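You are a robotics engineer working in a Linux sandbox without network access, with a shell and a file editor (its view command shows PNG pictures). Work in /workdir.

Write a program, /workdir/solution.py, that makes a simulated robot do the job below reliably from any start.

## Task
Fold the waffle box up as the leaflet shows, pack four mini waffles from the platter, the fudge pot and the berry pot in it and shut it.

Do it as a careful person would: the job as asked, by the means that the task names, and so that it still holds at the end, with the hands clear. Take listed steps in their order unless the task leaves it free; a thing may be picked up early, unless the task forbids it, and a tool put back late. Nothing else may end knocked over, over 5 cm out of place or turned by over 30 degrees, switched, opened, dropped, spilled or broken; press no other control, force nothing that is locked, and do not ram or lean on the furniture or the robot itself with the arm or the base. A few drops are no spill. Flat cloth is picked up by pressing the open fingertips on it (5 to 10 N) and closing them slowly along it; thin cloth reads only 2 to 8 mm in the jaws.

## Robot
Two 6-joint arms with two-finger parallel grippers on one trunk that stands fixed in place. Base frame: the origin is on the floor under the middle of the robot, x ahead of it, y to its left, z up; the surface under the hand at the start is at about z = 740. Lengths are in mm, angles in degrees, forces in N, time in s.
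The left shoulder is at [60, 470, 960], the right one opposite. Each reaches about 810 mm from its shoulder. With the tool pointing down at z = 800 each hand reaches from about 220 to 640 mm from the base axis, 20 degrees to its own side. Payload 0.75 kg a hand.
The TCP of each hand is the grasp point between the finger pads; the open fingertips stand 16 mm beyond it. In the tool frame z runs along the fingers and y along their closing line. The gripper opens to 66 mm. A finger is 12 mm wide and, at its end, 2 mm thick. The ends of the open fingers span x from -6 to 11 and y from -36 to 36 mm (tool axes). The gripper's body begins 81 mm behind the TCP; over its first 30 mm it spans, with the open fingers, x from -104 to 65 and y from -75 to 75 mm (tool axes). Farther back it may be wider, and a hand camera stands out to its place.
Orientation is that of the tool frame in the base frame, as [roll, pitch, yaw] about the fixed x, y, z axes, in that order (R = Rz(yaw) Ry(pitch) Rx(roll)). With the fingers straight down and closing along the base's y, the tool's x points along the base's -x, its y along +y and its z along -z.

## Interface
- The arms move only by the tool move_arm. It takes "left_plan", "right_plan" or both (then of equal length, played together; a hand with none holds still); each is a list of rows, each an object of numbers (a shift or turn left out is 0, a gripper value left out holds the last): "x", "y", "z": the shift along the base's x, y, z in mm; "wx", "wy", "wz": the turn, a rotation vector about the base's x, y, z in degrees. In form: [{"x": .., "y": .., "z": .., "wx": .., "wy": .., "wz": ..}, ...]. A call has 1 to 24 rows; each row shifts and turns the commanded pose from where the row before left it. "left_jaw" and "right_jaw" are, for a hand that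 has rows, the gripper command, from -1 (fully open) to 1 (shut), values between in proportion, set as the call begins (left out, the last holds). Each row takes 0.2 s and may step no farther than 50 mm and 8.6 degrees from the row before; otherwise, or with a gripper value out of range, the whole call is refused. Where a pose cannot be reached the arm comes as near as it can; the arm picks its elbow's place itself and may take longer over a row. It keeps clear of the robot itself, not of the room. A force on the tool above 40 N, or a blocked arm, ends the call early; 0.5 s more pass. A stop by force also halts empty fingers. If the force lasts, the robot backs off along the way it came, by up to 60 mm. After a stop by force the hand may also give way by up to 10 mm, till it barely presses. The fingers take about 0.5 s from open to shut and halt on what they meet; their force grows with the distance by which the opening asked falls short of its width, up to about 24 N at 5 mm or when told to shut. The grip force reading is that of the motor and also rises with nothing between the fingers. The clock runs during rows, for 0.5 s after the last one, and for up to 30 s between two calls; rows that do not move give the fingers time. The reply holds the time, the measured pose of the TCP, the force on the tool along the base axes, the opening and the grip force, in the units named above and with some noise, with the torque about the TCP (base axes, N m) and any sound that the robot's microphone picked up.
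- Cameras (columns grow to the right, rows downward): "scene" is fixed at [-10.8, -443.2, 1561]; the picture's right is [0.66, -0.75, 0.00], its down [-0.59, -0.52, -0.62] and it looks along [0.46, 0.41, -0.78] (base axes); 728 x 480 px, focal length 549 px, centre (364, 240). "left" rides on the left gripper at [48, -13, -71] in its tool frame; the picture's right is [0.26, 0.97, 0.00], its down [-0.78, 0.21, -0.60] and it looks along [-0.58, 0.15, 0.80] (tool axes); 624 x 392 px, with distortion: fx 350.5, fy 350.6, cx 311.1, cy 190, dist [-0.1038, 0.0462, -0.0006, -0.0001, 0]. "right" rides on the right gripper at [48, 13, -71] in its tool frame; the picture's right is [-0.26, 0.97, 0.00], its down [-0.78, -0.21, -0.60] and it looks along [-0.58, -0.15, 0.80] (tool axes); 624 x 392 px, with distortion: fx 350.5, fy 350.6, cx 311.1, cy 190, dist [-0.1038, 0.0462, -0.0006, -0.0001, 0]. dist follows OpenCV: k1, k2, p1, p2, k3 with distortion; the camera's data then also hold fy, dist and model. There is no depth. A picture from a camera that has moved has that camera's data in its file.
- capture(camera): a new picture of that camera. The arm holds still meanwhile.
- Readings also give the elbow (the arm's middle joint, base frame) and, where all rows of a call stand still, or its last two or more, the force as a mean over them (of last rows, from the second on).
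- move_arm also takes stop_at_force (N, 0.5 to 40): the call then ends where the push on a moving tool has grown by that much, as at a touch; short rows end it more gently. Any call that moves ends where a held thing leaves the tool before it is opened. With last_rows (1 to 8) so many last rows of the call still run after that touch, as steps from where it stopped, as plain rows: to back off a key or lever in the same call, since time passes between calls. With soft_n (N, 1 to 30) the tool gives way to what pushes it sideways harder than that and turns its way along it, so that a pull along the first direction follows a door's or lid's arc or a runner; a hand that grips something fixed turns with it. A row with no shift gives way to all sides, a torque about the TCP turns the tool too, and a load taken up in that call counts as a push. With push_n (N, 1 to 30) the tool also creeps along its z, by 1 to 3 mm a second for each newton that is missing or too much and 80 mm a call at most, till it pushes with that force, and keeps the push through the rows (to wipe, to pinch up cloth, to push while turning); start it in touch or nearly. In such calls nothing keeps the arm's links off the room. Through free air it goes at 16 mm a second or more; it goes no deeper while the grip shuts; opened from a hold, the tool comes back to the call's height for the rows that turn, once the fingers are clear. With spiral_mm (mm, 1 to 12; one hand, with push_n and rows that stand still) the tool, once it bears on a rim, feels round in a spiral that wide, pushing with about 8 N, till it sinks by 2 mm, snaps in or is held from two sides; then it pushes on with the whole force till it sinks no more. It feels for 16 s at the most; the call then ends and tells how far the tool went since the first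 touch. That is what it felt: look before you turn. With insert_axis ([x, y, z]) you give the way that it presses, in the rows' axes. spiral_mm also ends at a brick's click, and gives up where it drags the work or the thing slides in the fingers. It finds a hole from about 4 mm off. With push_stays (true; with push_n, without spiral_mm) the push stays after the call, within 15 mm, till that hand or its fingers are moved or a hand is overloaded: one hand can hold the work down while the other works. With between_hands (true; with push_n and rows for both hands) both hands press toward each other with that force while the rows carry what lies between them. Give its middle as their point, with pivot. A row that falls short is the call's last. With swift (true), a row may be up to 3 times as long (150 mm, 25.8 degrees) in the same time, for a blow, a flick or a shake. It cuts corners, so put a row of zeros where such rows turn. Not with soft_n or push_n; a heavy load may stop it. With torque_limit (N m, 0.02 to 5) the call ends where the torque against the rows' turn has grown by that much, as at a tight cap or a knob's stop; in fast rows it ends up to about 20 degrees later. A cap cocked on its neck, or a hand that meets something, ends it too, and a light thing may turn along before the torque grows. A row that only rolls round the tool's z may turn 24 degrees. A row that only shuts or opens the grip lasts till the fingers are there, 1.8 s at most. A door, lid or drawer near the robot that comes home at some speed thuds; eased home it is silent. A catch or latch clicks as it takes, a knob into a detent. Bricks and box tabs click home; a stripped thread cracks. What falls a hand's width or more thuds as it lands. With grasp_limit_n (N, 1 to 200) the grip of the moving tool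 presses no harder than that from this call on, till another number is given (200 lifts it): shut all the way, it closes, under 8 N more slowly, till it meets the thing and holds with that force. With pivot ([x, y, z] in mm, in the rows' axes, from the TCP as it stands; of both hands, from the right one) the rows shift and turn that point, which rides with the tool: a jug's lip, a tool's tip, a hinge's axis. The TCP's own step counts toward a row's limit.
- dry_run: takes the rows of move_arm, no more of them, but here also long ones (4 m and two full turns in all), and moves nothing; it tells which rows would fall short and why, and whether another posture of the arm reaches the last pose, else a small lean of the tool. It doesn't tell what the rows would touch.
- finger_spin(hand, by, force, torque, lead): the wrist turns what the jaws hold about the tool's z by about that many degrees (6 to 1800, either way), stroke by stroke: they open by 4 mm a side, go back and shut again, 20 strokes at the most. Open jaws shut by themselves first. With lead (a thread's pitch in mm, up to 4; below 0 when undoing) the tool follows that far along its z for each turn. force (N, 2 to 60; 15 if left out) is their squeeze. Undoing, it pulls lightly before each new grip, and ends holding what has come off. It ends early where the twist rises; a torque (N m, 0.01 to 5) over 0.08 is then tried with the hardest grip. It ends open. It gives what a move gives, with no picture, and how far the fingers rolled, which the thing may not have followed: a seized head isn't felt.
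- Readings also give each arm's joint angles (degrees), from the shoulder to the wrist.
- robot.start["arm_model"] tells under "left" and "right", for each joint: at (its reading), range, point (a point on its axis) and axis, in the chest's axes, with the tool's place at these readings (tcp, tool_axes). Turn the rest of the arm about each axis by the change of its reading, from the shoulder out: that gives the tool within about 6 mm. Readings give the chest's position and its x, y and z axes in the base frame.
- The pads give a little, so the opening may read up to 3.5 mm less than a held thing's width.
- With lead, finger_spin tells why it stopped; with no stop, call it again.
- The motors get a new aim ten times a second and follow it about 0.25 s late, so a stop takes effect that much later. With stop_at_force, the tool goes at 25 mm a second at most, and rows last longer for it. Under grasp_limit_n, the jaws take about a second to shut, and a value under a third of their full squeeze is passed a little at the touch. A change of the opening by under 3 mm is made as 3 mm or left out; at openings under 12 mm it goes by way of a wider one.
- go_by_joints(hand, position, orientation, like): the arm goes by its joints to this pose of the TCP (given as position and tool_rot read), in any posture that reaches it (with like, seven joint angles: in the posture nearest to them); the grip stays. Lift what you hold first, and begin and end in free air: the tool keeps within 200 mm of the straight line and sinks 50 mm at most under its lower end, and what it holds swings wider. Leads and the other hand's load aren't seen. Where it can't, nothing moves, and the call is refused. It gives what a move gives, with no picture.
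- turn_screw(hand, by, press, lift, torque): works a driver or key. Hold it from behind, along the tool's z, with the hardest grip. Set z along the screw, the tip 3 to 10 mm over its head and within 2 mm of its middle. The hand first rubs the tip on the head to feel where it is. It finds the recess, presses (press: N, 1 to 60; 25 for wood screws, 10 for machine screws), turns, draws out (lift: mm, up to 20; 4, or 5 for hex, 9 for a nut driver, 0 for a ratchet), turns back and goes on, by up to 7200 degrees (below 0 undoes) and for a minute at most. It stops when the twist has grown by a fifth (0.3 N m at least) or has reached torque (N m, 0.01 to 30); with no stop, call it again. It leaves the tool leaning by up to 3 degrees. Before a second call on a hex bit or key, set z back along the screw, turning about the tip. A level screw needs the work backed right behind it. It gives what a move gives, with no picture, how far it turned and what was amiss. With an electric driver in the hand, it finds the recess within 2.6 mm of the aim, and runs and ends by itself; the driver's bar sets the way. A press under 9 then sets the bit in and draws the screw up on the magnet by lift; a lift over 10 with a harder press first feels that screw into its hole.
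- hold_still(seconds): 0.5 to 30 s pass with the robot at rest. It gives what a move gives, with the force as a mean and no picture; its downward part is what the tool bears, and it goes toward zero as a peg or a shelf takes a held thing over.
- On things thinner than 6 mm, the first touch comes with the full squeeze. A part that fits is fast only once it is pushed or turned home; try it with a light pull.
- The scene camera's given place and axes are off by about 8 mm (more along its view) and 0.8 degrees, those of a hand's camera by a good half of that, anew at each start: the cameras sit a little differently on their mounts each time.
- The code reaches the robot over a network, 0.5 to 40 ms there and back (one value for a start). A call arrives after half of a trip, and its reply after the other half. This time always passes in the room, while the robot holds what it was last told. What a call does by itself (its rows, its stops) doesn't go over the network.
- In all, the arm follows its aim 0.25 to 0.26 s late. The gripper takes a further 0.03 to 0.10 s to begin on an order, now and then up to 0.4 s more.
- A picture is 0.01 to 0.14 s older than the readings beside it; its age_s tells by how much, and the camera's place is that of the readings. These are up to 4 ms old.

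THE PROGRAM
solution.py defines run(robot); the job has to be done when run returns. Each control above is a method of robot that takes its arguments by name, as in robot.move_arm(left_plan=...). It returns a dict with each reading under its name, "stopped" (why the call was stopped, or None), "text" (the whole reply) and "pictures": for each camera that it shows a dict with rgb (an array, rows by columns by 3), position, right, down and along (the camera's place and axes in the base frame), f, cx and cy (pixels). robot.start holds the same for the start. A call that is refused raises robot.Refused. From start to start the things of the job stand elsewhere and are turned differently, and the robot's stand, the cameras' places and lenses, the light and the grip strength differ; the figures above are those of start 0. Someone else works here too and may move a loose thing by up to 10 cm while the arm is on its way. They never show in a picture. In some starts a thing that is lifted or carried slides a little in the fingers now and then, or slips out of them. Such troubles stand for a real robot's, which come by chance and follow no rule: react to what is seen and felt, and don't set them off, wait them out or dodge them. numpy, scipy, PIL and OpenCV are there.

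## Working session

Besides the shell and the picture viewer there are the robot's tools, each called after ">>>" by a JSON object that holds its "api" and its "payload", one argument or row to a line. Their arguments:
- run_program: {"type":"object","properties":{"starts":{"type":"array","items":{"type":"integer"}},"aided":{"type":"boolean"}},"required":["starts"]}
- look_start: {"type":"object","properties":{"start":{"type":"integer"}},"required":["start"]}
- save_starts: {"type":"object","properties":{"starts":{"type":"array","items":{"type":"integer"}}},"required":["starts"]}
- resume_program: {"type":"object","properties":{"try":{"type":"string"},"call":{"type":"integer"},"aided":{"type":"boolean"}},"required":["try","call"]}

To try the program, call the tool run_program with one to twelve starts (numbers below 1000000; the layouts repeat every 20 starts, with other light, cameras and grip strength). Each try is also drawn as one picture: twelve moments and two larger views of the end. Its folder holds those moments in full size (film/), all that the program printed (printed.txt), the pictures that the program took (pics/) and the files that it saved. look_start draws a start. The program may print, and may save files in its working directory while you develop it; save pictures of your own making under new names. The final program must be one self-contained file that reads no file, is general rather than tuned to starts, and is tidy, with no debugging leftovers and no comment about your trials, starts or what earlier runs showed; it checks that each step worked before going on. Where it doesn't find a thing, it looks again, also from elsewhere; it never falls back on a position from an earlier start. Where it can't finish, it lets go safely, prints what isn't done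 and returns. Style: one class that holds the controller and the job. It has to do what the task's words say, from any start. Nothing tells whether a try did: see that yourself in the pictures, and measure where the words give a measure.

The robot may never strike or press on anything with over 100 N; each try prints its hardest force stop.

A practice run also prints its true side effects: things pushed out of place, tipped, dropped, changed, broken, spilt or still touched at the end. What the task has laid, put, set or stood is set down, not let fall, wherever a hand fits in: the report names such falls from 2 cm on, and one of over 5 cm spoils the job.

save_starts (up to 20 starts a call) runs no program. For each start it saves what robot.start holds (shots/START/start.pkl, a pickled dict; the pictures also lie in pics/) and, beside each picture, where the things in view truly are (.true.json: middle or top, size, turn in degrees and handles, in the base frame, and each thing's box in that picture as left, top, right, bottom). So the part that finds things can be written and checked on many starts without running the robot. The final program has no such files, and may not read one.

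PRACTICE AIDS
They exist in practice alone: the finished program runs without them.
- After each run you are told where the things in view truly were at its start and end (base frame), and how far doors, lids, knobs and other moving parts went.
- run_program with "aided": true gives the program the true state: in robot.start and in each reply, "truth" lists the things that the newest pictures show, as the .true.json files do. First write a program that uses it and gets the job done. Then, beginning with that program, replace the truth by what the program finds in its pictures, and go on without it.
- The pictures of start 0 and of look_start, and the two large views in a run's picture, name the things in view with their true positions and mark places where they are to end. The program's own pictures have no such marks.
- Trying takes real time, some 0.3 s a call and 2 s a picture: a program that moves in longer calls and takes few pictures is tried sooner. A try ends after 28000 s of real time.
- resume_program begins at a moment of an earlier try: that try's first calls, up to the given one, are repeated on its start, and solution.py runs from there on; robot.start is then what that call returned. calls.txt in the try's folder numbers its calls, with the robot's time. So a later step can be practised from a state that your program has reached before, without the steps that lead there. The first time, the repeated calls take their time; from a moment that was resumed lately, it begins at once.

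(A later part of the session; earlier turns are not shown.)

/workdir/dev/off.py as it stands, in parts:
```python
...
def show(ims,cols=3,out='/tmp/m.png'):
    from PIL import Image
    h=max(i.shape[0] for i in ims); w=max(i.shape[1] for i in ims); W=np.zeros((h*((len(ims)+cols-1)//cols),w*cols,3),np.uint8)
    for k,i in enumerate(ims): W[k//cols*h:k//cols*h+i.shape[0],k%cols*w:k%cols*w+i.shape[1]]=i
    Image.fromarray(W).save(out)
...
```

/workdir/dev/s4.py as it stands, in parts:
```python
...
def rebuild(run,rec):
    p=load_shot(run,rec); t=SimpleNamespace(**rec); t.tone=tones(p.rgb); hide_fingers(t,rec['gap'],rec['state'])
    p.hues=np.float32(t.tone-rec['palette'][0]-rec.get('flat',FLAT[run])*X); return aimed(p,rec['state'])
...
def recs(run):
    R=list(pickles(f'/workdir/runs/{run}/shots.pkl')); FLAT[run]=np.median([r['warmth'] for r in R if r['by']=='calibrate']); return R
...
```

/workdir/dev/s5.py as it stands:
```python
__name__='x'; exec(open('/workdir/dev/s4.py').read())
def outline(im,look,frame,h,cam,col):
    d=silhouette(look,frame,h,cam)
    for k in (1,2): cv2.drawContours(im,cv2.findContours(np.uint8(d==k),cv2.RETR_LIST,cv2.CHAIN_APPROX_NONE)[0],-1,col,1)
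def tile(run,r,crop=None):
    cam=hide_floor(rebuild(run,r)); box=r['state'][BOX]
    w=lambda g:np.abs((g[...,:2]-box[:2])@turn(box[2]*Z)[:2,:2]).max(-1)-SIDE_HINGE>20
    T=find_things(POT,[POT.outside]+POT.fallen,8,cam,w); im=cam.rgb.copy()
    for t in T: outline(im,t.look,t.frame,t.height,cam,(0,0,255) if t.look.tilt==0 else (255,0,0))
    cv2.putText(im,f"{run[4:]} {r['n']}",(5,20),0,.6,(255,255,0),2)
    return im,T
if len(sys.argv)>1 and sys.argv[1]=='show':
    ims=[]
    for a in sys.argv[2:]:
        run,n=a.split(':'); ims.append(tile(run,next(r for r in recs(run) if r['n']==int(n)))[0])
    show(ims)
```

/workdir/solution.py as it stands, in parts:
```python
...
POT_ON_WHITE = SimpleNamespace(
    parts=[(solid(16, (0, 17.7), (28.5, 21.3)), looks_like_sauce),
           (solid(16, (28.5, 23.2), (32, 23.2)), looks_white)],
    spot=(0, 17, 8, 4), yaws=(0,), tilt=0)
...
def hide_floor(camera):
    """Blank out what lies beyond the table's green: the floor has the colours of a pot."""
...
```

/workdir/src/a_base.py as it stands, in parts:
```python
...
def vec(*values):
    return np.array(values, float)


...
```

>>> {"api": "run_program", "payload": {
  "starts": [0,1,2,5,6,7,9,11],
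  "aided": true
}}

```text
start 0: the program ran to its end; ended at 625 s after 512 calls; force stops 0; side effects: none; picture: runs/124_start0/film.png
truly, at the start (base frame, mm): waffle box middle [478.0, 57.0, 741.0], turned 1.0 degrees; mini waffle middle [482.0, -252.0, 758.0], turned -79.0 degrees; waffle box inside top [478.0, 59.0, 743.0], turned 1.0 degrees; mini waffle middle [417.0, -353.0, 758.0], turned -80.0 degrees; mini waffle middle [501.0, -334.0, 758.0], turned -74.0 degrees; mini waffle middle [398.0, -272.0, 758.0], turned -75.0 degrees; fudge pot middle [566.0, -233.0, 764.0], turned -68.0 degrees; berry pot middle [585.0, -315.0, 764.0], turned -88.0 degrees; waffle box left side middle [361.0, 55.0, 741.0], turned to 0.0 degrees (shut 90.0, open 0.0); waffle box left front ear middle [363.0, -67.0, 741.0], turned to -0.0 degrees (shut 90.0, open 0.0); waffle box left back ear middle [359.0, 177.0, 741.0], turned to 0.0 degrees (shut 90.0, open 0.0); waffle box front wall middle [480.0, -65.0, 741.0], turned to -0.0 degrees (shut 90.0, open 0.0); waffle box wall top middle [480.0, -94.0, 741.0], turned to -0.0 degrees (shut 90.0, open 0.0); waffle box back wall middle [476.0, 179.0, 741.0], turned to -0.0 degrees (shut 90.0, open 0.0); waffle box inner wall middle [481.0, -123.0, 741.0], turned to 0.0 degrees (shut 90.0, open 0.0); platter middle [490.0, -293.0, 744.0], turned -77.0 degrees
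truly, at the end (base frame, mm): waffle box middle [478.0, 57.0, 741.0], turned 1.0 degrees; mini waffle middle [559.0, -489.0, 750.0], turned -90.0 degrees; waffle box inside top [478.0, 59.0, 743.0], turned 1.0 degrees; mini waffle middle [498.0, -489.0, 750.0], turned -89.0 degrees; mini waffle middle [442.0, -489.0, 750.0], turned -90.0 degrees; mini waffle middle [380.0, -489.0, 750.0], turned -89.0 degrees; fudge pot middle [322.0, -489.0, 756.0], turned -77.0 degrees; berry pot middle [423.0, -353.0, 764.0], turned -107.0 degrees; waffle box left lid wing middle [367.0, 298.0, 741.0], turned to 0.0 degrees (shut 90.0, open 0.0); waffle box lid flap middle [472.0, 409.0, 741.0], turned to 0.0 degrees (shut 90.0, open 0.0); waffle box lid middle [474.0, 296.0, 741.0], turned to 0.0 degrees (shut 90.0, open 0.0); platter middle [490.0, -293.0, 744.0], turned -77.0 degrees; waffle box left back ear middle [359.0, 177.0, 741.0], turned to 0.0 degrees (shut 90.0, open 0.0); waffle box back wall middle [476.0, 179.0, 741.0], turned to -0.0 degrees (shut 90.0, open 0.0); waffle box right lid wing middle [581.0, 301.0, 741.0], turned to 0.0 degrees (shut 90.0, open 0.0); waffle box inner wall middle [481.0, -123.0, 741.0], turned to 0.0 degrees (shut 90.0, open 0.0)
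truly, parts that move: waffle box left side turns from 90 (shut) to 0 (open) degrees: 0 at the start, 0 to 0 on the way, 0 at the end; waffle box left front ear turns from 90 (shut) to 0 (open) degrees: -0 at the start, -0 to -0 on the way, -0 at the end; waffle box left back ear turns from 90 (shut) to 0 (open) degrees: 0 at the start, 0 to 0 on the way, 0 at the end; waffle box front wall turns from 90 (shut) to 0 (open) degrees: -0 at the start, -0 to -0 on the way, -0 at the end; waffle box wall top turns from 90 (shut) to 0 (open) degrees: -0 at the start, -0 to -0 on the way, -0 at the end; waffle box back wall turns from 90 (shut) to 0 (open) degrees: -0 at the start, -0 to -0 on the way, -0 at the end; waffle box inner wall turns from 90 (shut) to 0 (open) degrees: 0 at the start, 0 to 0 on the way, 0 at the end; waffle box left lid wing turns from 90 (shut) to 0 (open) degrees: 0 at the start, 0 to 0 on the way, 0 at the end
done

start 1: the program ran to its end; ended at 636 s after 512 calls; force stops 0; side effects: none; picture: runs/124_start1/film.png
truly, at the start (base frame, mm): waffle box middle [486.0, 53.0, 741.0], turned -7.0 degrees; mini waffle middle [416.0, -368.0, 758.0], turned -79.0 degrees; waffle box inside top [486.0, 55.0, 743.0], turned -7.0 degrees; mini waffle middle [479.0, -266.0, 758.0], turned -78.0 degrees; mini waffle middle [499.0, -348.0, 758.0], turned -73.0 degrees; mini waffle middle [395.0, -287.0, 758.0], turned -74.0 degrees; fudge pot middle [562.0, -245.0, 764.0], turned -67.0 degrees; berry pot middle [582.0, -327.0, 764.0], turned -87.0 degrees; waffle box left front ear middle [355.0, -55.0, 741.0], turned to -0.0 degrees (shut 90.0, open 0.0); waffle box left side middle [369.0, 66.0, 741.0], turned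 to 0.0 degrees (shut 90.0, open 0.0); waffle box front wall middle [472.0, -69.0, 741.0], turned to -0.0 degrees (shut 90.0, open 0.0); waffle box wall top middle [468.0, -97.0, 741.0], turned to -0.0 degrees (shut 90.0, open 0.0); waffle box inner wall middle [465.0, -126.0, 741.0], turned to 0.0 degrees (shut 90.0, open 0.0); waffle box left back ear middle [383.0, 187.0, 741.0], turned to 0.0 degrees (shut 90.0, open 0.0); platter middle [488.0, -307.0, 744.0], turned -76.0 degrees; waffle box back wall middle [500.0, 174.0, 741.0], turned to -0.0 degrees (shut 90.0, open 0.0)
truly, at the end (base frame, mm): waffle box middle [486.0, 53.0, 741.0], turned -7.0 degrees; mini waffle middle [568.0, -491.0, 750.0], turned -90.0 degrees; waffle box inside top [486.0, 55.0, 743.0], turned -7.0 degrees; mini waffle middle [509.0, -491.0, 750.0], turned -90.0 degrees; mini waffle middle [449.0, -491.0, 750.0], turned -90.0 degrees; mini waffle middle [387.0, -490.0, 750.0], turned -90.0 degrees; fudge pot middle [329.0, -492.0, 756.0], turned -76.0 degrees; berry pot middle [398.0, -287.0, 764.0], turned -108.0 degrees; waffle box left lid wing middle [407.0, 306.0, 741.0], turned to 0.0 degrees (shut 90.0, open 0.0); platter middle [488.0, -307.0, 744.0], turned -76.0 degrees; waffle box lid flap middle [526.0, 402.0, 741.0], turned to 0.0 degrees (shut 90.0, open 0.0); waffle box lid middle [513.0, 291.0, 741.0], turned to 0.0 degrees (shut 90.0, open 0.0); waffle box left back ear middle [383.0, 187.0, 741.0], turned to 0.0 degrees (shut 90.0, open 0.0); waffle box back wall middle [500.0, 174.0, 741.0], turned to -0.0 degrees (shut 90.0, open 0.0); waffle box inner wall middle [465.0, -126.0, 741.0], turned to 0.0 degrees (shut 90.0, open 0.0); waffle box right lid wing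 middle [620.0, 282.0, 741.0], turned to 0.0 degrees (shut 90.0, open 0.0)
truly, parts that move: waffle box left front ear turns from 90 (shut) to 0 (open) degrees: -0 at the start, -0 to -0 on the way, -0 at the end; waffle box left side turns from 90 (shut) to 0 (open) degrees: 0 at the start, 0 to 0 on the way, 0 at the end; waffle box front wall turns from 90 (shut) to 0 (open) degrees: -0 at the start, -0 to -0 on the way, -0 at the end; waffle box wall top turns from 90 (shut) to 0 (open) degrees: -0 at the start, -0 to -0 on the way, -0 at the end; waffle box inner wall turns from 90 (shut) to 0 (open) degrees: 0 at the start, 0 to 0 on the way, 0 at the end; waffle box left back ear turns from 90 (shut) to 0 (open) degrees: 0 at the start, 0 to 0 on the way, 0 at the end; waffle box back wall turns from 90 (shut) to 0 (open) degrees: -0 at the start, -0 to -0 on the way, -0 at the end; waffle box left lid wing turns from 90 (shut) to 0 (open) degrees: 0 at the start, 0 to 0 on the way, 0 at the end
done

start 2: the program ran to its end; ended at 640 s after 514 calls; force stops 0; side effects: none; picture: runs/124_start2/film.png
truly, at the start (base frame, mm): waffle box middle [441.0, 104.0, 741.0], turned -8.0 degrees; mini waffle middle [466.0, -248.0, 758.0], turned -94.0 degrees; waffle box inside top [441.0, 106.0, 743.0], turned -8.0 degrees; mini waffle middle [378.0, -329.0, 758.0], turned -95.0 degrees; mini waffle middle [464.0, -332.0, 758.0], turned -89.0 degrees; mini waffle middle [381.0, -245.0, 758.0], turned -90.0 degrees; fudge pot middle [552.0, -251.0, 764.0], turned -83.0 degrees; berry pot middle [550.0, -335.0, 764.0], turned -103.0 degrees; platter middle [464.0, -290.0, 744.0], turned -92.0 degrees; waffle box left front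 ear middle [307.0, 0.0, 741.0], turned to -0.0 degrees (shut 90.0, open 0.0); waffle box left side middle [325.0, 121.0, 741.0], turned to 0.0 degrees (shut 90.0, open 0.0); waffle box front wall middle [423.0, -17.0, 741.0], turned to -0.0 degrees (shut 90.0, open 0.0); waffle box wall top middle [419.0, -45.0, 741.0], turned to -0.0 degrees (shut 90.0, open 0.0); waffle box inner wall middle [415.0, -74.0, 741.0], turned to 0.0 degrees (shut 90.0, open 0.0); waffle box left back ear middle [342.0, 241.0, 741.0], turned to 0.0 degrees (shut 90.0, open 0.0); waffle box right front ear middle [539.0, -34.0, 741.0], turned to -0.0 degrees (shut 90.0, open 0.0)
truly, at the end (base frame, mm): waffle box middle [441.0, 104.0, 741.0], turned -8.0 degrees; mini waffle middle [566.0, -488.0, 750.0], turned -90.0 degrees; waffle box inside top [441.0, 106.0, 743.0], turned -8.0 degrees; mini waffle middle [510.0, -488.0, 750.0], turned -89.0 degrees; mini waffle middle [449.0, -489.0, 750.0], turned -90.0 degrees; mini waffle middle [389.0, -490.0, 750.0], turned -90.0 degrees; fudge pot middle [329.0, -491.0, 756.0], turned -94.0 degrees; berry pot middle [386.0, -246.0, 764.0], turned -120.0 degrees; waffle box left lid wing middle [369.0, 360.0, 741.0], turned to 0.0 degrees (shut 90.0, open 0.0); waffle box lid middle [475.0, 341.0, 741.0], turned to 0.0 degrees (shut 90.0, open 0.0); waffle box left back ear middle [342.0, 241.0, 741.0], turned to 0.0 degrees (shut 90.0, open 0.0); platter middle [464.0, -290.0, 744.0], turned -92.0 degrees; waffle box lid flap middle [491.0, 452.0, 741.0], turned to 0.0 degrees (shut 90.0, open 0.0); waffle box back wall middle [458.0, 225.0, 741.0], turned to -0.0 degrees (shut 90.0, open 0.0); waffle box right lid wing middle [581.0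, 329.0, 741.0], turned to 0.0 degrees (shut 90.0, open 0.0); waffle box left side middle [325.0, 121.0, 741.0], turned to 0.0 degrees (shut 90.0, open 0.0)
truly, parts that move: waffle box left front ear turns from 90 (shut) to 0 (open) degrees: -0 at the start, -0 to -0 on the way, -0 at the end; waffle box left side turns from 90 (shut) to 0 (open) degrees: 0 at the start, 0 to 0 on the way, 0 at the end; waffle box front wall turns from 90 (shut) to 0 (open) degrees: -0 at the start, -0 to -0 on the way, -0 at the end; waffle box wall top turns from 90 (shut) to 0 (open) degrees: -0 at the start, -0 to -0 on the way, -0 at the end; waffle box inner wall turns from 90 (shut) to 0 (open) degrees: 0 at the start, 0 to 0 on the way, 0 at the end; waffle box left back ear turns from 90 (shut) to 0 (open) degrees: 0 at the start, 0 to 0 on the way, 0 at the end; waffle box right front ear turns from 90 (shut) to 0 (open) degrees: -0 at the start, -0 to -0 on the way, -0 at the end; waffle box left lid wing turns from 90 (shut) to 0 (open) degrees: 0 at the start, 0 to 0 on the way, 0 at the end
done

start 5: the program ran to its end; ended at 640 s after 511 calls; force stops 0; side effects: none; picture: runs/124_start5/film.png
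truly, at the start (base frame, mm): waffle box middle [456.0, 29.0, 741.0], turned -1.0 degrees; mini waffle middle [456.0, -351.0, 758.0], turned -71.0 degrees; waffle box inside top [457.0, 31.0, 743.0], turned -1.0 degrees; mini waffle middle [433.0, -270.0, 758.0], turned -76.0 degrees; mini waffle middle [373.0, -375.0, 758.0], turned -77.0 degrees; mini waffle middle [350.0, -294.0, 758.0], turned -72.0 degrees; fudge pot middle [516.0, -247.0, 764.0], turned -65.0 degrees; berry pot middle [539.0, -327.0, 764.0], turned -85.0 degrees; waffle box left side middle [339.0, 31.0, 741.0], turned to 0.0 degrees (shut 90.0, open 0.0); waffle box left front ear middle [337.0, -91.0, 741.0], turned to -0.0 degrees (shut 90.0, open 0.0); waffle box front wall middle [454.0, -93.0, 741.0], turned to -0.0 degrees (shut 90.0, open 0.0); waffle box wall top middle [454.0, -122.0, 741.0], turned to -0.0 degrees (shut 90.0, open 0.0); waffle box left back ear middle [342.0, 153.0, 741.0], turned to 0.0 degrees (shut 90.0, open 0.0); platter middle [443.0, -311.0, 744.0], turned -74.0 degrees; waffle box inner wall middle [453.0, -150.0, 741.0], turned to 0.0 degrees (shut 90.0, open 0.0); waffle box back wall middle [459.0, 151.0, 741.0], turned to -0.0 degrees (shut 90.0, open 0.0)
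truly, at the end (base frame, mm): waffle box middle [456.0, 29.0, 741.0], turned -1.0 degrees; mini waffle middle [567.0, -489.0, 750.0], turned -90.0 degrees; waffle box inside top [457.0, 31.0, 743.0], turned -1.0 degrees; mini waffle middle [503.0, -489.0, 750.0], turned -90.0 degrees; mini waffle middle [442.0, -488.0, 750.0], turned -90.0 degrees; mini waffle middle [385.0, -490.0, 750.0], turned -90.0 degrees; fudge pot middle [326.0, -490.0, 756.0], turned -75.0 degrees; berry pot middle [353.0, -293.0, 764.0], turned -106.0 degrees; waffle box left lid wing middle [354.0, 274.0, 741.0], turned to 0.0 degrees (shut 90.0, open 0.0); waffle box lid flap middle [463.0, 381.0, 741.0], turned to 0.0 degrees (shut 90.0, open 0.0); platter middle [443.0, -311.0, 744.0], turned -74.0 degrees; waffle box lid middle [461.0, 268.0, 741.0], turned to 0.0 degrees (shut 90.0, open 0.0); waffle box left back ear middle [342.0, 153.0, 741.0], turned to 0.0 degrees (shut 90.0, open 0.0); waffle box right lid wing middle [568.0, 270.0, 741.0], turned to 0.0 degrees (shut 90.0, open 0.0); waffle box inner wall middle [453.0, -150.0, 741.0], turned to 0.0 degrees (shut 90.0, open 0.0); waffle box back wall middle [459.0, 151.0, 741.0], turned to -0.0 degrees (shut 90.0, open 0.0)
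truly, parts that move: waffle box left side turns from 90 (shut) to 0 (open) degrees: 0 at the start, 0 to 0 on the way, 0 at the end; waffle box left front ear turns from 90 (shut) to 0 (open) degrees: -0 at the start, -0 to -0 on the way, -0 at the end; waffle box front wall turns from 90 (shut) to 0 (open) degrees: -0 at the start, -0 to -0 on the way, -0 at the end; waffle box wall top turns from 90 (shut) to 0 (open) degrees: -0 at the start, -0 to -0 on the way, -0 at the end; waffle box left back ear turns from 90 (shut) to 0 (open) degrees: 0 at the start, 0 to 0 on the way, 0 at the end; waffle box inner wall turns from 90 (shut) to 0 (open) degrees: 0 at the start, 0 to 0 on the way, 0 at the end; waffle box back wall turns from 90 (shut) to 0 (open) degrees: -0 at the start, -0 to -0 on the way, -0 at the end; waffle box left lid wing turns from 90 (shut) to 0 (open) degrees: 0 at the start, 0 to 0 on the way, 0 at the end
done

start 6: the program ran to its end; ended at 646 s after 513 calls; force stops 0; side effects: none; picture: runs/124_start6/film.png
truly, at the start (base frame, mm): waffle box middle [442.0, 42.0, 741.0], turned -23.0 degrees; mini waffle middle [461.0, -344.0, 758.0], turned -81.0 degrees; waffle box inside top [443.0, 44.0, 743.0], turned -23.0 degrees; mini waffle middle [376.0, -353.0, 758.0], turned -87.0 degrees; mini waffle middle [452.0, -260.0, 758.0], turned -86.0 degrees; mini waffle middle [366.0, -270.0, 758.0], turned -82.0 degrees; fudge pot middle [537.0, -251.0, 764.0], turned -75.0 degrees; berry pot middle [547.0, -334.0, 764.0], turned -95.0 degrees; waffle box left front ear middle [287.0, -25.0, 741.0], turned to -0.0 degrees (shut 90.0, open 0.0); waffle box left side middle [334.0, 88.0, 741.0], turned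 to 0.0 degrees (shut 90.0, open 0.0); waffle box front wall middle [394.0, -70.0, 741.0], turned to -0.0 degrees (shut 90.0, open 0.0); waffle box wall top middle [383.0, -97.0, 741.0], turned to -0.0 degrees (shut 90.0, open 0.0); waffle box inner wall middle [372.0, -123.0, 741.0], turned to 0.0 degrees (shut 90.0, open 0.0); platter middle [456.0, -302.0, 744.0], turned -84.0 degrees; waffle box left back ear middle [381.0, 200.0, 741.0], turned to 0.0 degrees (shut 90.0, open 0.0); waffle box right front ear middle [502.0, -116.0, 741.0], turned to -0.0 degrees (shut 90.0, open 0.0)
truly, at the end (base frame, mm): waffle box middle [442.0, 42.0, 741.0], turned -23.0 degrees; mini waffle middle [564.0, -489.0, 750.0], turned -91.0 degrees; waffle box inside top [443.0, 44.0, 743.0], turned -23.0 degrees; mini waffle middle [503.0, -490.0, 750.0], turned -91.0 degrees; mini waffle middle [444.0, -489.0, 750.0], turned -91.0 degrees; mini waffle middle [386.0, -489.0, 750.0], turned -91.0 degrees; fudge pot middle [322.0, -489.0, 756.0], turned -84.0 degrees; berry pot middle [366.0, -270.0, 764.0], turned -114.0 degrees; waffle box left lid wing middle [437.0, 308.0, 741.0], turned to 0.0 degrees (shut 90.0, open 0.0); platter middle [456.0, -302.0, 744.0], turned -84.0 degrees; waffle box left back ear middle [381.0, 200.0, 741.0], turned to 0.0 degrees (shut 90.0, open 0.0); waffle box lid middle [535.0, 263.0, 741.0], turned to 0.0 degrees (shut 90.0, open 0.0); waffle box lid flap middle [578.0, 367.0, 741.0], turned to 0.0 degrees (shut 90.0, open 0.0); waffle box inner wall middle [372.0, -123.0, 741.0], turned to 0.0 degrees (shut 90.0, open 0.0); waffle box back wall middle [489.0, 155.0, 741.0], turned to -0.0 degrees (shut 90.0, open 0.0); waffle box wall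 top middle [383.0, -97.0, 741.0], turned to -0.0 degrees (shut 90.0, open 0.0)
truly, parts that move: waffle box left front ear turns from 90 (shut) to 0 (open) degrees: -0 at the start, -0 to -0 on the way, -0 at the end; waffle box left side turns from 90 (shut) to 0 (open) degrees: 0 at the start, 0 to 0 on the way, 0 at the end; waffle box front wall turns from 90 (shut) to 0 (open) degrees: -0 at the start, -0 to -0 on the way, -0 at the end; waffle box wall top turns from 90 (shut) to 0 (open) degrees: -0 at the start, -0 to -0 on the way, -0 at the end; waffle box inner wall turns from 90 (shut) to 0 (open) degrees: 0 at the start, 0 to 0 on the way, 0 at the end; waffle box left back ear turns from 90 (shut) to 0 (open) degrees: 0 at the start, 0 to 0 on the way, 0 at the end; waffle box right front ear turns from 90 (shut) to 0 (open) degrees: -0 at the start, -0 to -0 on the way, -0 at the end; waffle box left lid wing turns from 90 (shut) to 0 (open) degrees: 0 at the start, 0 to 0 on the way, 0 at the end
done

start 7: the program ran to its end; ended at 757 s after 517 calls; force stops 0; side effects: none; picture: runs/124_start7/film.png
truly, at the start (base frame, mm): waffle box middle [439.0, 25.0, 741.0], turned 20.0 degrees; mini waffle middle [343.0, -276.0, 758.0], turned -80.0 degrees; waffle box inside top [439.0, 27.0, 743.0], turned 20.0 degrees; mini waffle middle [355.0, -359.0, 758.0], turned -85.0 degrees; mini waffle middle [440.0, -347.0, 758.0], turned -79.0 degrees; mini waffle middle [428.0, -264.0, 758.0], turned -84.0 degrees; fudge pot middle [513.0, -252.0, 764.0], turned -73.0 degrees; berry pot middle [525.0, -335.0, 764.0], turned -93.0 degrees; waffle box left side middle [329.0, -15.0, 741.0], turned to 0.0 degrees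 (shut 90.0, open 0.0); waffle box left front ear middle [372.0, -130.0, 741.0], turned to -0.0 degrees (shut 90.0, open 0.0); waffle box left back ear middle [287.0, 99.0, 741.0], turned to 0.0 degrees (shut 90.0, open 0.0); waffle box front wall middle [482.0, -89.0, 741.0], turned to -0.0 degrees (shut 90.0, open 0.0); waffle box back wall middle [397.0, 140.0, 741.0], turned to -0.0 degrees (shut 90.0, open 0.0); waffle box wall top middle [492.0, -116.0, 741.0], turned to -0.0 degrees (shut 90.0, open 0.0); waffle box inner wall middle [502.0, -143.0, 741.0], turned to 0.0 degrees (shut 90.0, open 0.0); platter middle [433.0, -306.0, 744.0], turned -82.0 degrees
truly, at the end (base frame, mm): waffle box middle [439.0, 25.0, 741.0], turned 20.0 degrees; mini waffle middle [559.0, -487.0, 750.0], turned -91.0 degrees; waffle box inside top [439.0, 27.0, 743.0], turned 20.0 degrees; mini waffle middle [496.0, -487.0, 750.0], turned -90.0 degrees; mini waffle middle [439.0, -487.0, 750.0], turned -90.0 degrees; mini waffle middle [375.0, -487.0, 750.0], turned -91.0 degrees; fudge pot middle [316.0, -488.0, 756.0], turned -83.0 degrees; berry pot middle [346.0, -275.0, 764.0], turned -104.0 degrees; waffle box lid flap middle [316.0, 355.0, 741.0], turned to 0.0 degrees (shut 90.0, open 0.0); platter middle [433.0, -306.0, 744.0], turned -82.0 degrees; waffle box lid middle [356.0, 250.0, 741.0], turned to 0.0 degrees (shut 90.0, open 0.0); waffle box right lid wing middle [455.0, 290.0, 741.0], turned to 0.0 degrees (shut 90.0, open 0.0); waffle box left lid wing middle [254.0, 216.0, 741.0], turned to 0.0 degrees (shut 90.0, open 0.0); waffle box left front ear middle [372.0, -130.0, 741.0], turned to -0.0 degrees (shut 90.0, open 0.0); waffle box back wall middle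 [397.0, 140.0, 741.0], turned to -0.0 degrees (shut 90.0, open 0.0); waffle box right back ear middle [506.0, 180.0, 741.0], turned to 0.0 degrees (shut 90.0, open 0.0)
truly, parts that move: waffle box left side turns from 90 (shut) to 0 (open) degrees: 0 at the start, 0 to 0 on the way, 0 at the end; waffle box left front ear turns from 90 (shut) to 0 (open) degrees: -0 at the start, -0 to -0 on the way, -0 at the end; waffle box left back ear turns from 90 (shut) to 0 (open) degrees: 0 at the start, 0 to 0 on the way, 0 at the end; waffle box front wall turns from 90 (shut) to 0 (open) degrees: -0 at the start, -0 to -0 on the way, -0 at the end; waffle box back wall turns from 90 (shut) to 0 (open) degrees: -0 at the start, -0 to -0 on the way, -0 at the end; waffle box wall top turns from 90 (shut) to 0 (open) degrees: -0 at the start, -0 to -0 on the way, -0 at the end; waffle box inner wall turns from 90 (shut) to 0 (open) degrees: 0 at the start, 0 to 0 on the way, 0 at the end; waffle box lid flap turns from 90 (shut) to 0 (open) degrees: 0 at the start, 0 to 0 on the way, 0 at the end
While trying to take: no pot is to be seen.
While trying to take: no pot is to be seen.
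While trying to take: no pot is to be seen.
While trying to take: no pot is to be seen.
While trying to take: no pot is to be seen.
While trying to take: a pose is beyond the right arm's reach.
gave up

start 9: the program ran to its end; ended at 640 s after 516 calls; force stops 0; side effects: none; picture: runs/124_start9/film.png
truly, at the start (base frame, mm): waffle box middle [380.0, 55.0, 741.0], turned -30.0 degrees; mini waffle middle [431.0, -255.0, 758.0], turned -86.0 degrees; waffle box inside top [381.0, 57.0, 743.0], turned -30.0 degrees; mini waffle middle [345.0, -264.0, 758.0], turned -82.0 degrees; mini waffle middle [354.0, -348.0, 758.0], turned -87.0 degrees; mini waffle middle [439.0, -339.0, 758.0], turned -81.0 degrees; fudge pot middle [516.0, -246.0, 764.0], turned -75.0 degrees; berry pot middle [525.0, -330.0, 764.0], turned -95.0 degrees; waffle box front wall middle [319.0, -51.0, 741.0], turned to -0.0 degrees (shut 90.0, open 0.0); waffle box wall top middle [305.0, -76.0, 741.0], turned to -0.0 degrees (shut 90.0, open 0.0); waffle box inner wall middle [291.0, -100.0, 741.0], turned to 0.0 degrees (shut 90.0, open 0.0); waffle box left side middle [279.0, 114.0, 741.0], turned to 0.0 degrees (shut 90.0, open 0.0); waffle box left front ear middle [218.0, 7.0, 741.0], turned to -0.0 degrees (shut 90.0, open 0.0); waffle box right side middle [482.0, -3.0, 741.0], turned to 0.0 degrees (shut 90.0, open 0.0); waffle box right front ear middle [420.0, -109.0, 741.0], turned to -0.0 degrees (shut 90.0, open 0.0); platter middle [434.0, -297.0, 744.0], turned -84.0 degrees
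truly, at the end (base frame, mm): waffle box middle [380.0, 55.0, 741.0], turned -30.0 degrees; mini waffle middle [562.0, -488.0, 750.0], turned -90.0 degrees; waffle box inside top [381.0, 57.0, 743.0], turned -30.0 degrees; mini waffle middle [506.0, -488.0, 750.0], turned -90.0 degrees; mini waffle middle [443.0, -489.0, 750.0], turned -90.0 degrees; mini waffle middle [384.0, -489.0, 750.0], turned -90.0 degrees; fudge pot middle [326.0, -490.0, 756.0], turned -84.0 degrees; berry pot middle [346.0, -263.0, 764.0], turned -114.0 degrees; waffle box left lid wing middle [409.0, 319.0, 741.0], turned to 0.0 degrees (shut 90.0, open 0.0); platter middle [434.0, -297.0, 744.0], turned -84.0 degrees; waffle box left back ear middle [340.0, 219.0, 741.0], turned to 0.0 degrees (shut 90.0, open 0.0); waffle box lid middle [500.0, 262.0, 741.0], turned to 0.0 degrees (shut 90.0, open 0.0); waffle box lid flap middle [556.0, 360.0, 741.0], turned to 0.0 degrees (shut 90.0, open 0.0); waffle box back wall middle [441.0, 161.0, 741.0], turned to -0.0 degrees (shut 90.0, open 0.0); waffle box left side middle [279.0, 114.0, 741.0], turned to 0.0 degrees (shut 90.0, open 0.0); waffle box inner wall middle [291.0, -100.0, 741.0], turned to 0.0 degrees (shut 90.0, open 0.0)
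truly, parts that move: waffle box front wall turns from 90 (shut) to 0 (open) degrees: -0 at the start, -0 to -0 on the way, -0 at the end; waffle box wall top turns from 90 (shut) to 0 (open) degrees: -0 at the start, -0 to -0 on the way, -0 at the end; waffle box inner wall turns from 90 (shut) to 0 (open) degrees: 0 at the start, 0 to 0 on the way, 0 at the end; waffle box left side turns from 90 (shut) to 0 (open) degrees: 0 at the start, 0 to 0 on the way, 0 at the end; waffle box left front ear turns from 90 (shut) to 0 (open) degrees: -0 at the start, -0 to -0 on the way, -0 at the end; waffle box right side turns from 90 (shut) to 0 (open) degrees: 0 at the start, 0 to 0 on the way, 0 at the end; waffle box right front ear turns from 90 (shut) to 0 (open) degrees: -0 at the start, -0 to -0 on the way, -0 at the end; waffle box left lid wing turns from 90 (shut) to 0 (open) degrees: 0 at the start, 0 to 0 on the way, 0 at the end
done

start 11: the program ran to its end; ended at 630 s after 514 calls; force stops 0; side effects: none; picture: runs/124_start11/film.png
truly, at the start (base frame, mm): waffle box middle [412.0, 48.0, 741.0], turned -7.0 degrees; mini waffle middle [353.0, -316.0, 758.0], turned -101.0 degrees; waffle box inside top [412.0, 50.0, 743.0], turned -7.0 degrees; mini waffle middle [449.0, -245.0, 758.0], turned -100.0 degrees; mini waffle middle [438.0, -328.0, 758.0], turned -95.0 degrees; mini waffle middle [364.0, -233.0, 758.0], turned -96.0 degrees; fudge pot middle [535.0, -256.0, 764.0], turned -89.0 degrees; berry pot middle [523.0, -339.0, 764.0], turned -109.0 degrees; waffle box left front ear middle [280.0, -58.0, 741.0], turned to -0.0 degrees (shut 90.0, open 0.0); waffle box left side middle [296.0, 63.0, 741.0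], turned to 0.0 degrees (shut 90.0, open 0.0); platter middle [443.0, -286.0, 744.0], turned -98.0 degrees; waffle box front wall middle [396.0, -73.0, 741.0], turned to -0.0 degrees (shut 90.0, open 0.0); waffle box wall top middle [393.0, -102.0, 741.0], turned to -0.0 degrees (shut 90.0, open 0.0); waffle box inner wall middle [389.0, -130.0, 741.0], turned to 0.0 degrees (shut 90.0, open 0.0); waffle box left back ear middle [311.0, 184.0, 741.0], turned to 0.0 degrees (shut 90.0, open 0.0); waffle box back wall middle [428.0, 170.0, 741.0], turned to -0.0 degrees (shut 90.0, open 0.0)
truly, at the end (base frame, mm): waffle box middle [412.0, 48.0, 741.0], turned -7.0 degrees; mini waffle middle [559.0, -492.0, 750.0], turned -90.0 degrees; waffle box inside top [412.0, 50.0, 743.0], turned -7.0 degrees; mini waffle middle [499.0, -491.0, 750.0], turned -91.0 degrees; mini waffle middle [439.0, -491.0, 750.0], turned -90.0 degrees; mini waffle middle [382.0, -492.0, 750.0], turned -91.0 degrees; fudge pot middle [321.0, -491.0, 756.0], turned -99.0 degrees; berry pot middle [367.0, -234.0, 764.0], turned -131.0 degrees; waffle box left lid wing middle [337.0, 303.0, 741.0], turned to 0.0 degrees (shut 90.0, open 0.0); waffle box lid flap middle [457.0, 397.0, 741.0], turned to 0.0 degrees (shut 90.0, open 0.0); platter middle [443.0, -286.0, 744.0], turned -98.0 degrees; waffle box lid middle [442.0, 286.0, 741.0], turned to 0.0 degrees (shut 90.0, open 0.0); waffle box left back ear middle [311.0, 184.0, 741.0], turned to 0.0 degrees (shut 90.0, open 0.0); waffle box right lid wing middle [549.0, 275.0, 741.0], turned to 0.0 degrees (shut 90.0, open 0.0); waffle box back wall middle [428.0, 170.0, 741.0], turned to -0.0 degrees (shut 90.0, open 0.0); waffle box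 inner wall middle [389.0, -130.0, 741.0], turned to 0.0 degrees (shut 90.0, open 0.0)
truly, parts that move: waffle box left front ear turns from 90 (shut) to 0 (open) degrees: -0 at the start, -0 to -0 on the way, -0 at the end; waffle box left side turns from 90 (shut) to 0 (open) degrees: 0 at the start, 0 to 0 on the way, 0 at the end; waffle box front wall turns from 90 (shut) to 0 (open) degrees: -0 at the start, -0 to -0 on the way, -0 at the end; waffle box wall top turns from 90 (shut) to 0 (open) degrees: -0 at the start, -0 to -0 on the way, -0 at the end; waffle box inner wall turns from 90 (shut) to 0 (open) degrees: 0 at the start, 0 to 0 on the way, 0 at the end; waffle box left back ear turns from 90 (shut) to 0 (open) degrees: 0 at the start, 0 to 0 on the way, 0 at the end; waffle box back wall turns from 90 (shut) to 0 (open) degrees: -0 at the start, -0 to -0 on the way, -0 at the end; waffle box left lid wing turns from 90 (shut) to 0 (open) degrees: 0 at the start, 0 to 0 on the way, 0 at the end
done
```

```bash
cd /workdir; for d in runs/124_start*; do echo "--- $d"; sed -n '/^== 0/,$p' $d/log.txt | grep -E 'LAID|HALF|TAKEN|seek|pick|ERR|GAVE|^== |lay|before|STOP' | cut -c1-150; done | head -190
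```

```text
--- runs/124_start0
== 0 #309 t386
    #311 seek p(105 -371|-1)
    #336 pick p(105 -371|9) az 10 h 8.0 41.9
  TAKEN  held(1 1 6|0) g42
    before release  held(1 1 6|0) g42
ERR lay run:2001 lay:1981 pick_up:1923 pick_up:1585 sight:1926 sight:1573 the pot is no longer where it was
  LAID ([420.0, -353.0, 764.0], -99.0, 0)
== 1 #379 t470
    #381 seek p(-59 -410|-1)
    #406 pick p(-60 -410|9) az 10 h 8.0 41.4
  TAKEN  held(1 1 5|0) g41
    before release  held(1 1 6|0) g41
ERR lay run:2001 lay:1981 pick_up:1923 pick_up:1585 sight:1926 sight:1573 the pot is no longer where it was
  LAID ([420.0, -353.0, 764.0], -108.0, 0)
== 2 #449 t552
    #451 seek p(-58 -409|-1)
    #476 pick p(-59 -409|9) az 10 h 8.0 42.3
  TAKEN  held(2 1 6|0) g42
--- runs/124_start1
== 0 #308 t390
    #310 seek p(95 -379|7)
    #335 pick p(95 -380|17) az 10 h 8.0 41.9
  TAKEN  held(11 1 8|0) g42
    before release  held(10 -0 8|0) g42
ERR lay run:2001 lay:1981 pick_up:1923 pick_up:1585 sight:1926 sight:1573 the pot is no longer where it was
  LAID ([398.0, -287.0, 764.0], -98.0, 0)
== 1 #376 t473
    #380 seek p(-88 -339|7)
    #405 pick p(-89 -339|17) az 10 h 8.0 41.0
  TAKEN  held(9 0 7|0) g41
    before release  held(9 -0 7|0) g41
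ERR lay run:1998 lay:1981 pick_up:1923 pick_up:1585 sight:1926 sight:1573 the pot is no longer where it was
  LAID ([398.0, -287.0, 764.0], -108.0, 0)
== 2 #447 t559
    #451 seek p(-88 -339|7)
    #476 pick p(-89 -339|17) az 10 h 8.0 42.1
  TAKEN  held(9 1 7|0) g42
--- runs/124_start11
== 0 #305 t384
    #307 seek p(111 -386|7)
    #332 pick p(111 -386|17) az 10 h 8.0 43.7
  TAKEN  held(1 -1 1|1) g44
    before release  held(0 -1 2|0) g43
ERR lay run:2001 lay:1981 pick_up:1923 pick_up:1585 sight:1926 sight:1573 the pot is no longer where it was
  LAID ([367.0, -233.0, 764.0], -119.0, 0)
== 1 #375 t467
    #383 seek p(-45 -281|7)
    #410 pick p(-45 -281|17) az 10 h 8.0 41.6
  TAKEN  held(1 -1 5|0) g42
    before release  held(0 -1 5|0) g42
ERR lay run:1998 lay:1981 pick_up:1923 pick_up:1585 sight:1926 sight:1573 the pot is no longer where it was
  LAID ([367.0, -234.0, 764.0], -132.0, 0)
== 2 #452 t557
    #454 seek p(-45 -283|7)
    #479 pick p(-46 -282|17) az 10 h 8.0 42.1
  TAKEN  held(2 -1 4|0) g42
--- runs/124_start2
== 0 #300 t383
    #302 seek p(104 -439|8)
    #327 pick p(104 -439|18) az 10 h 8.0 41.8
  TAKEN  held(9 4 7|2) g42
    before release  held(9 2 7|0) g41
ERR lay run:2001 lay:1981 pick_up:1923 pick_up:1585 sight:1926 sight:1573 the pot is no longer where it was
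  LAID ([384.0, -246.0, 764.0], -109.0, 0)
== 1 #370 t469
    #378 seek p(-61 -349|8)
    #403 pick p(-60 -349|18) az 10 h 8.0 42.2
  TAKEN  held(8 3 7|0) g42
    before release  held(8 2 7|0) g42
ERR lay run:2001 lay:1981 pick_up:1923 pick_up:1585 sight:1926 sight:1573 the pot is no longer where it was
  LAID ([385.0, -246.0, 764.0], -119.0, 0)
== 2 #446 t559
    #454 seek p(-59 -350|8)
    #479 pick p(-59 -349|18) az 10 h 8.0 41.1
  TAKEN  held(8 4 8|0) g41
--- runs/124_start5
== 0 #304 t386
    #306 seek p(79 -356|1)
    #331 pick p(79 -356|11) az 10 h 8.0 42.1
  TAKEN  held(5 2 8|0) g42
    before release  held(5 1 8|0) g42
ERR lay run:2001 lay:1981 pick_up:1923 pick_up:1585 sight:1926 sight:1573 the pot is no longer where it was
  LAID ([353.0, -293.0, 764.0], -96.0, 0)
== 1 #374 t472
    #378 seek p(-104 -321|1)
    #403 pick p(-106 -321|11) az 10 h 8.0 40.7
  TAKEN  held(6 2 8|0) g41
    before release  held(6 1 8|0) g41
ERR lay run:1998 lay:1981 pick_up:1923 pick_up:1585 sight:1926 sight:1573 the pot is no longer where it was
  LAID ([353.0, -293.0, 764.0], -106.0, 0)
== 2 #446 t560
    #450 seek p(-105 -321|1)
    #475 pick p(-107 -321|11) az 10 h 8.0 42.1
  TAKEN  held(4 1 8|0) g42
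--- runs/124_start6
== 0 #307 t394
    #309 seek p(106 -375|23)
    #334 pick p(106 -376|33) az 10 h 8.0 40.7
  TAKEN  held(4 2 7|0) g41
    before release  held(3 2 8|0) g41
ERR lay run:2001 lay:1981 pick_up:1923 pick_up:1585 sight:1926 sight:1573 the pot is no longer where it was
  LAID ([367.0, -269.0, 764.0], -104.0, 0)
== 1 #376 t479
    #380 seek p(-74 -311|23)
    #405 pick p(-74 -311|33) az 10 h 8.0 41.6
  TAKEN  held(2 2 9|0) g42
    before release  held(2 1 10|0) g41
ERR lay run:2001 lay:1981 pick_up:1923 pick_up:1585 sight:1926 sight:1573 the pot is no longer where it was
  LAID ([367.0, -269.0, 764.0], -113.0, 0)
== 2 #448 t567
    #452 seek p(-73 -311|23)
    #477 pick p(-74 -311|33) az 10 h 8.0 42.0
  TAKEN  held(3 2 8|0) g42
--- runs/124_start7
== 0 #306 t384
    #308 seek p(86 -359|-21)
    #333 pick p(84 -360|-11) az 10 h 8.0 41.2
  TAKEN  held(-1 3 6|0) g41
    before release  held(-1 3 5|0) g41
ERR lay run:2001 lay:1981 pick_up:1923 pick_up:1585 sight:1926 sight:1573 the pot is no longer where it was
  LAID ([346.0, -275.0, 764.0], -104.0, 0)
== 1 #375 t467
ERR take:1643 seek:1921 seek:1505 no pot is to be seen
ERR take:1643 seek:1921 seek:1505 no pot is to be seen
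ERR take:1643 seek:1921 seek:1505 no pot is to be seen
ERR take:1643 seek:1921 seek:1505 no pot is to be seen
ERR take:1643 seek:1921 seek:1505 no pot is to be seen
    #507 seek p(215 243|210)T79
ERR take:1649 help_pot_up:1634 pick_up:1923 pick_up:1580 swing:932 joints_at:928 joints_for:121 a pose is beyond the right arm's reach
GAVE UP
--- runs/124_start9
== 0 #307 t390
    #309 seek p(142 -385|30)
    #334 pick p(141 -385|40) az 10 h 8.0 41.1
  TAKEN  held(3 6 7|0) g41
    before release  held(3 5 7|0) g41
ERR lay run:2001 lay:1981 pick_up:1923 pick_up:1585 sight:1926 sight:1573 the pot is no longer where it was
  LAID ([349.0, -265.0, 764.0], -105.0, 0)
== 1 #377 t474
    #383 seek p(-33 -320|30)
    #408 pick p(-35 -320|40) az 10 h 8.0 42.2
  TAKEN  held(1 3 8|0) g42
    before release  held(1 2 7|0) g42
ERR lay run:1998 lay:1981 pick_up:1923 pick_up:1585 sight:1926 sight:1573 the pot is no longer where it was
  LAID ([347.0, -265.0, 764.0], -114.0, 0)
== 2 #451 t563
    #457 seek p(-35 -320|30)
    #482 pick p(-36 -319|40) az 10 h 8.0 42.2
  TAKEN  held(1 3 7|0) g42
```

```bash
cd /workdir; python3 - <<'E'
__name__='x'; exec(open('/workdir/dev/s5.py').read())
run='124_start7'; R=recs(run)
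S=[r for r in R if r['by']=='seek' and r['n']>375][:8]
P=[r for r in R if r['by']=='pick_up' and 340<r['n']<375]
ims=[]
for r in S+P[:1]:
    im,T=tile(run,r); cam=hide_floor(rebuild(run,r))
    im[np.isnan(cam.hues[...,0])]//=2
    outline(im,POT_ON_WHITE,vec(346,-275,0),8,cam,(0,255,255)); ims.append(im)
show(ims)
E
```

```text
(no output)
```

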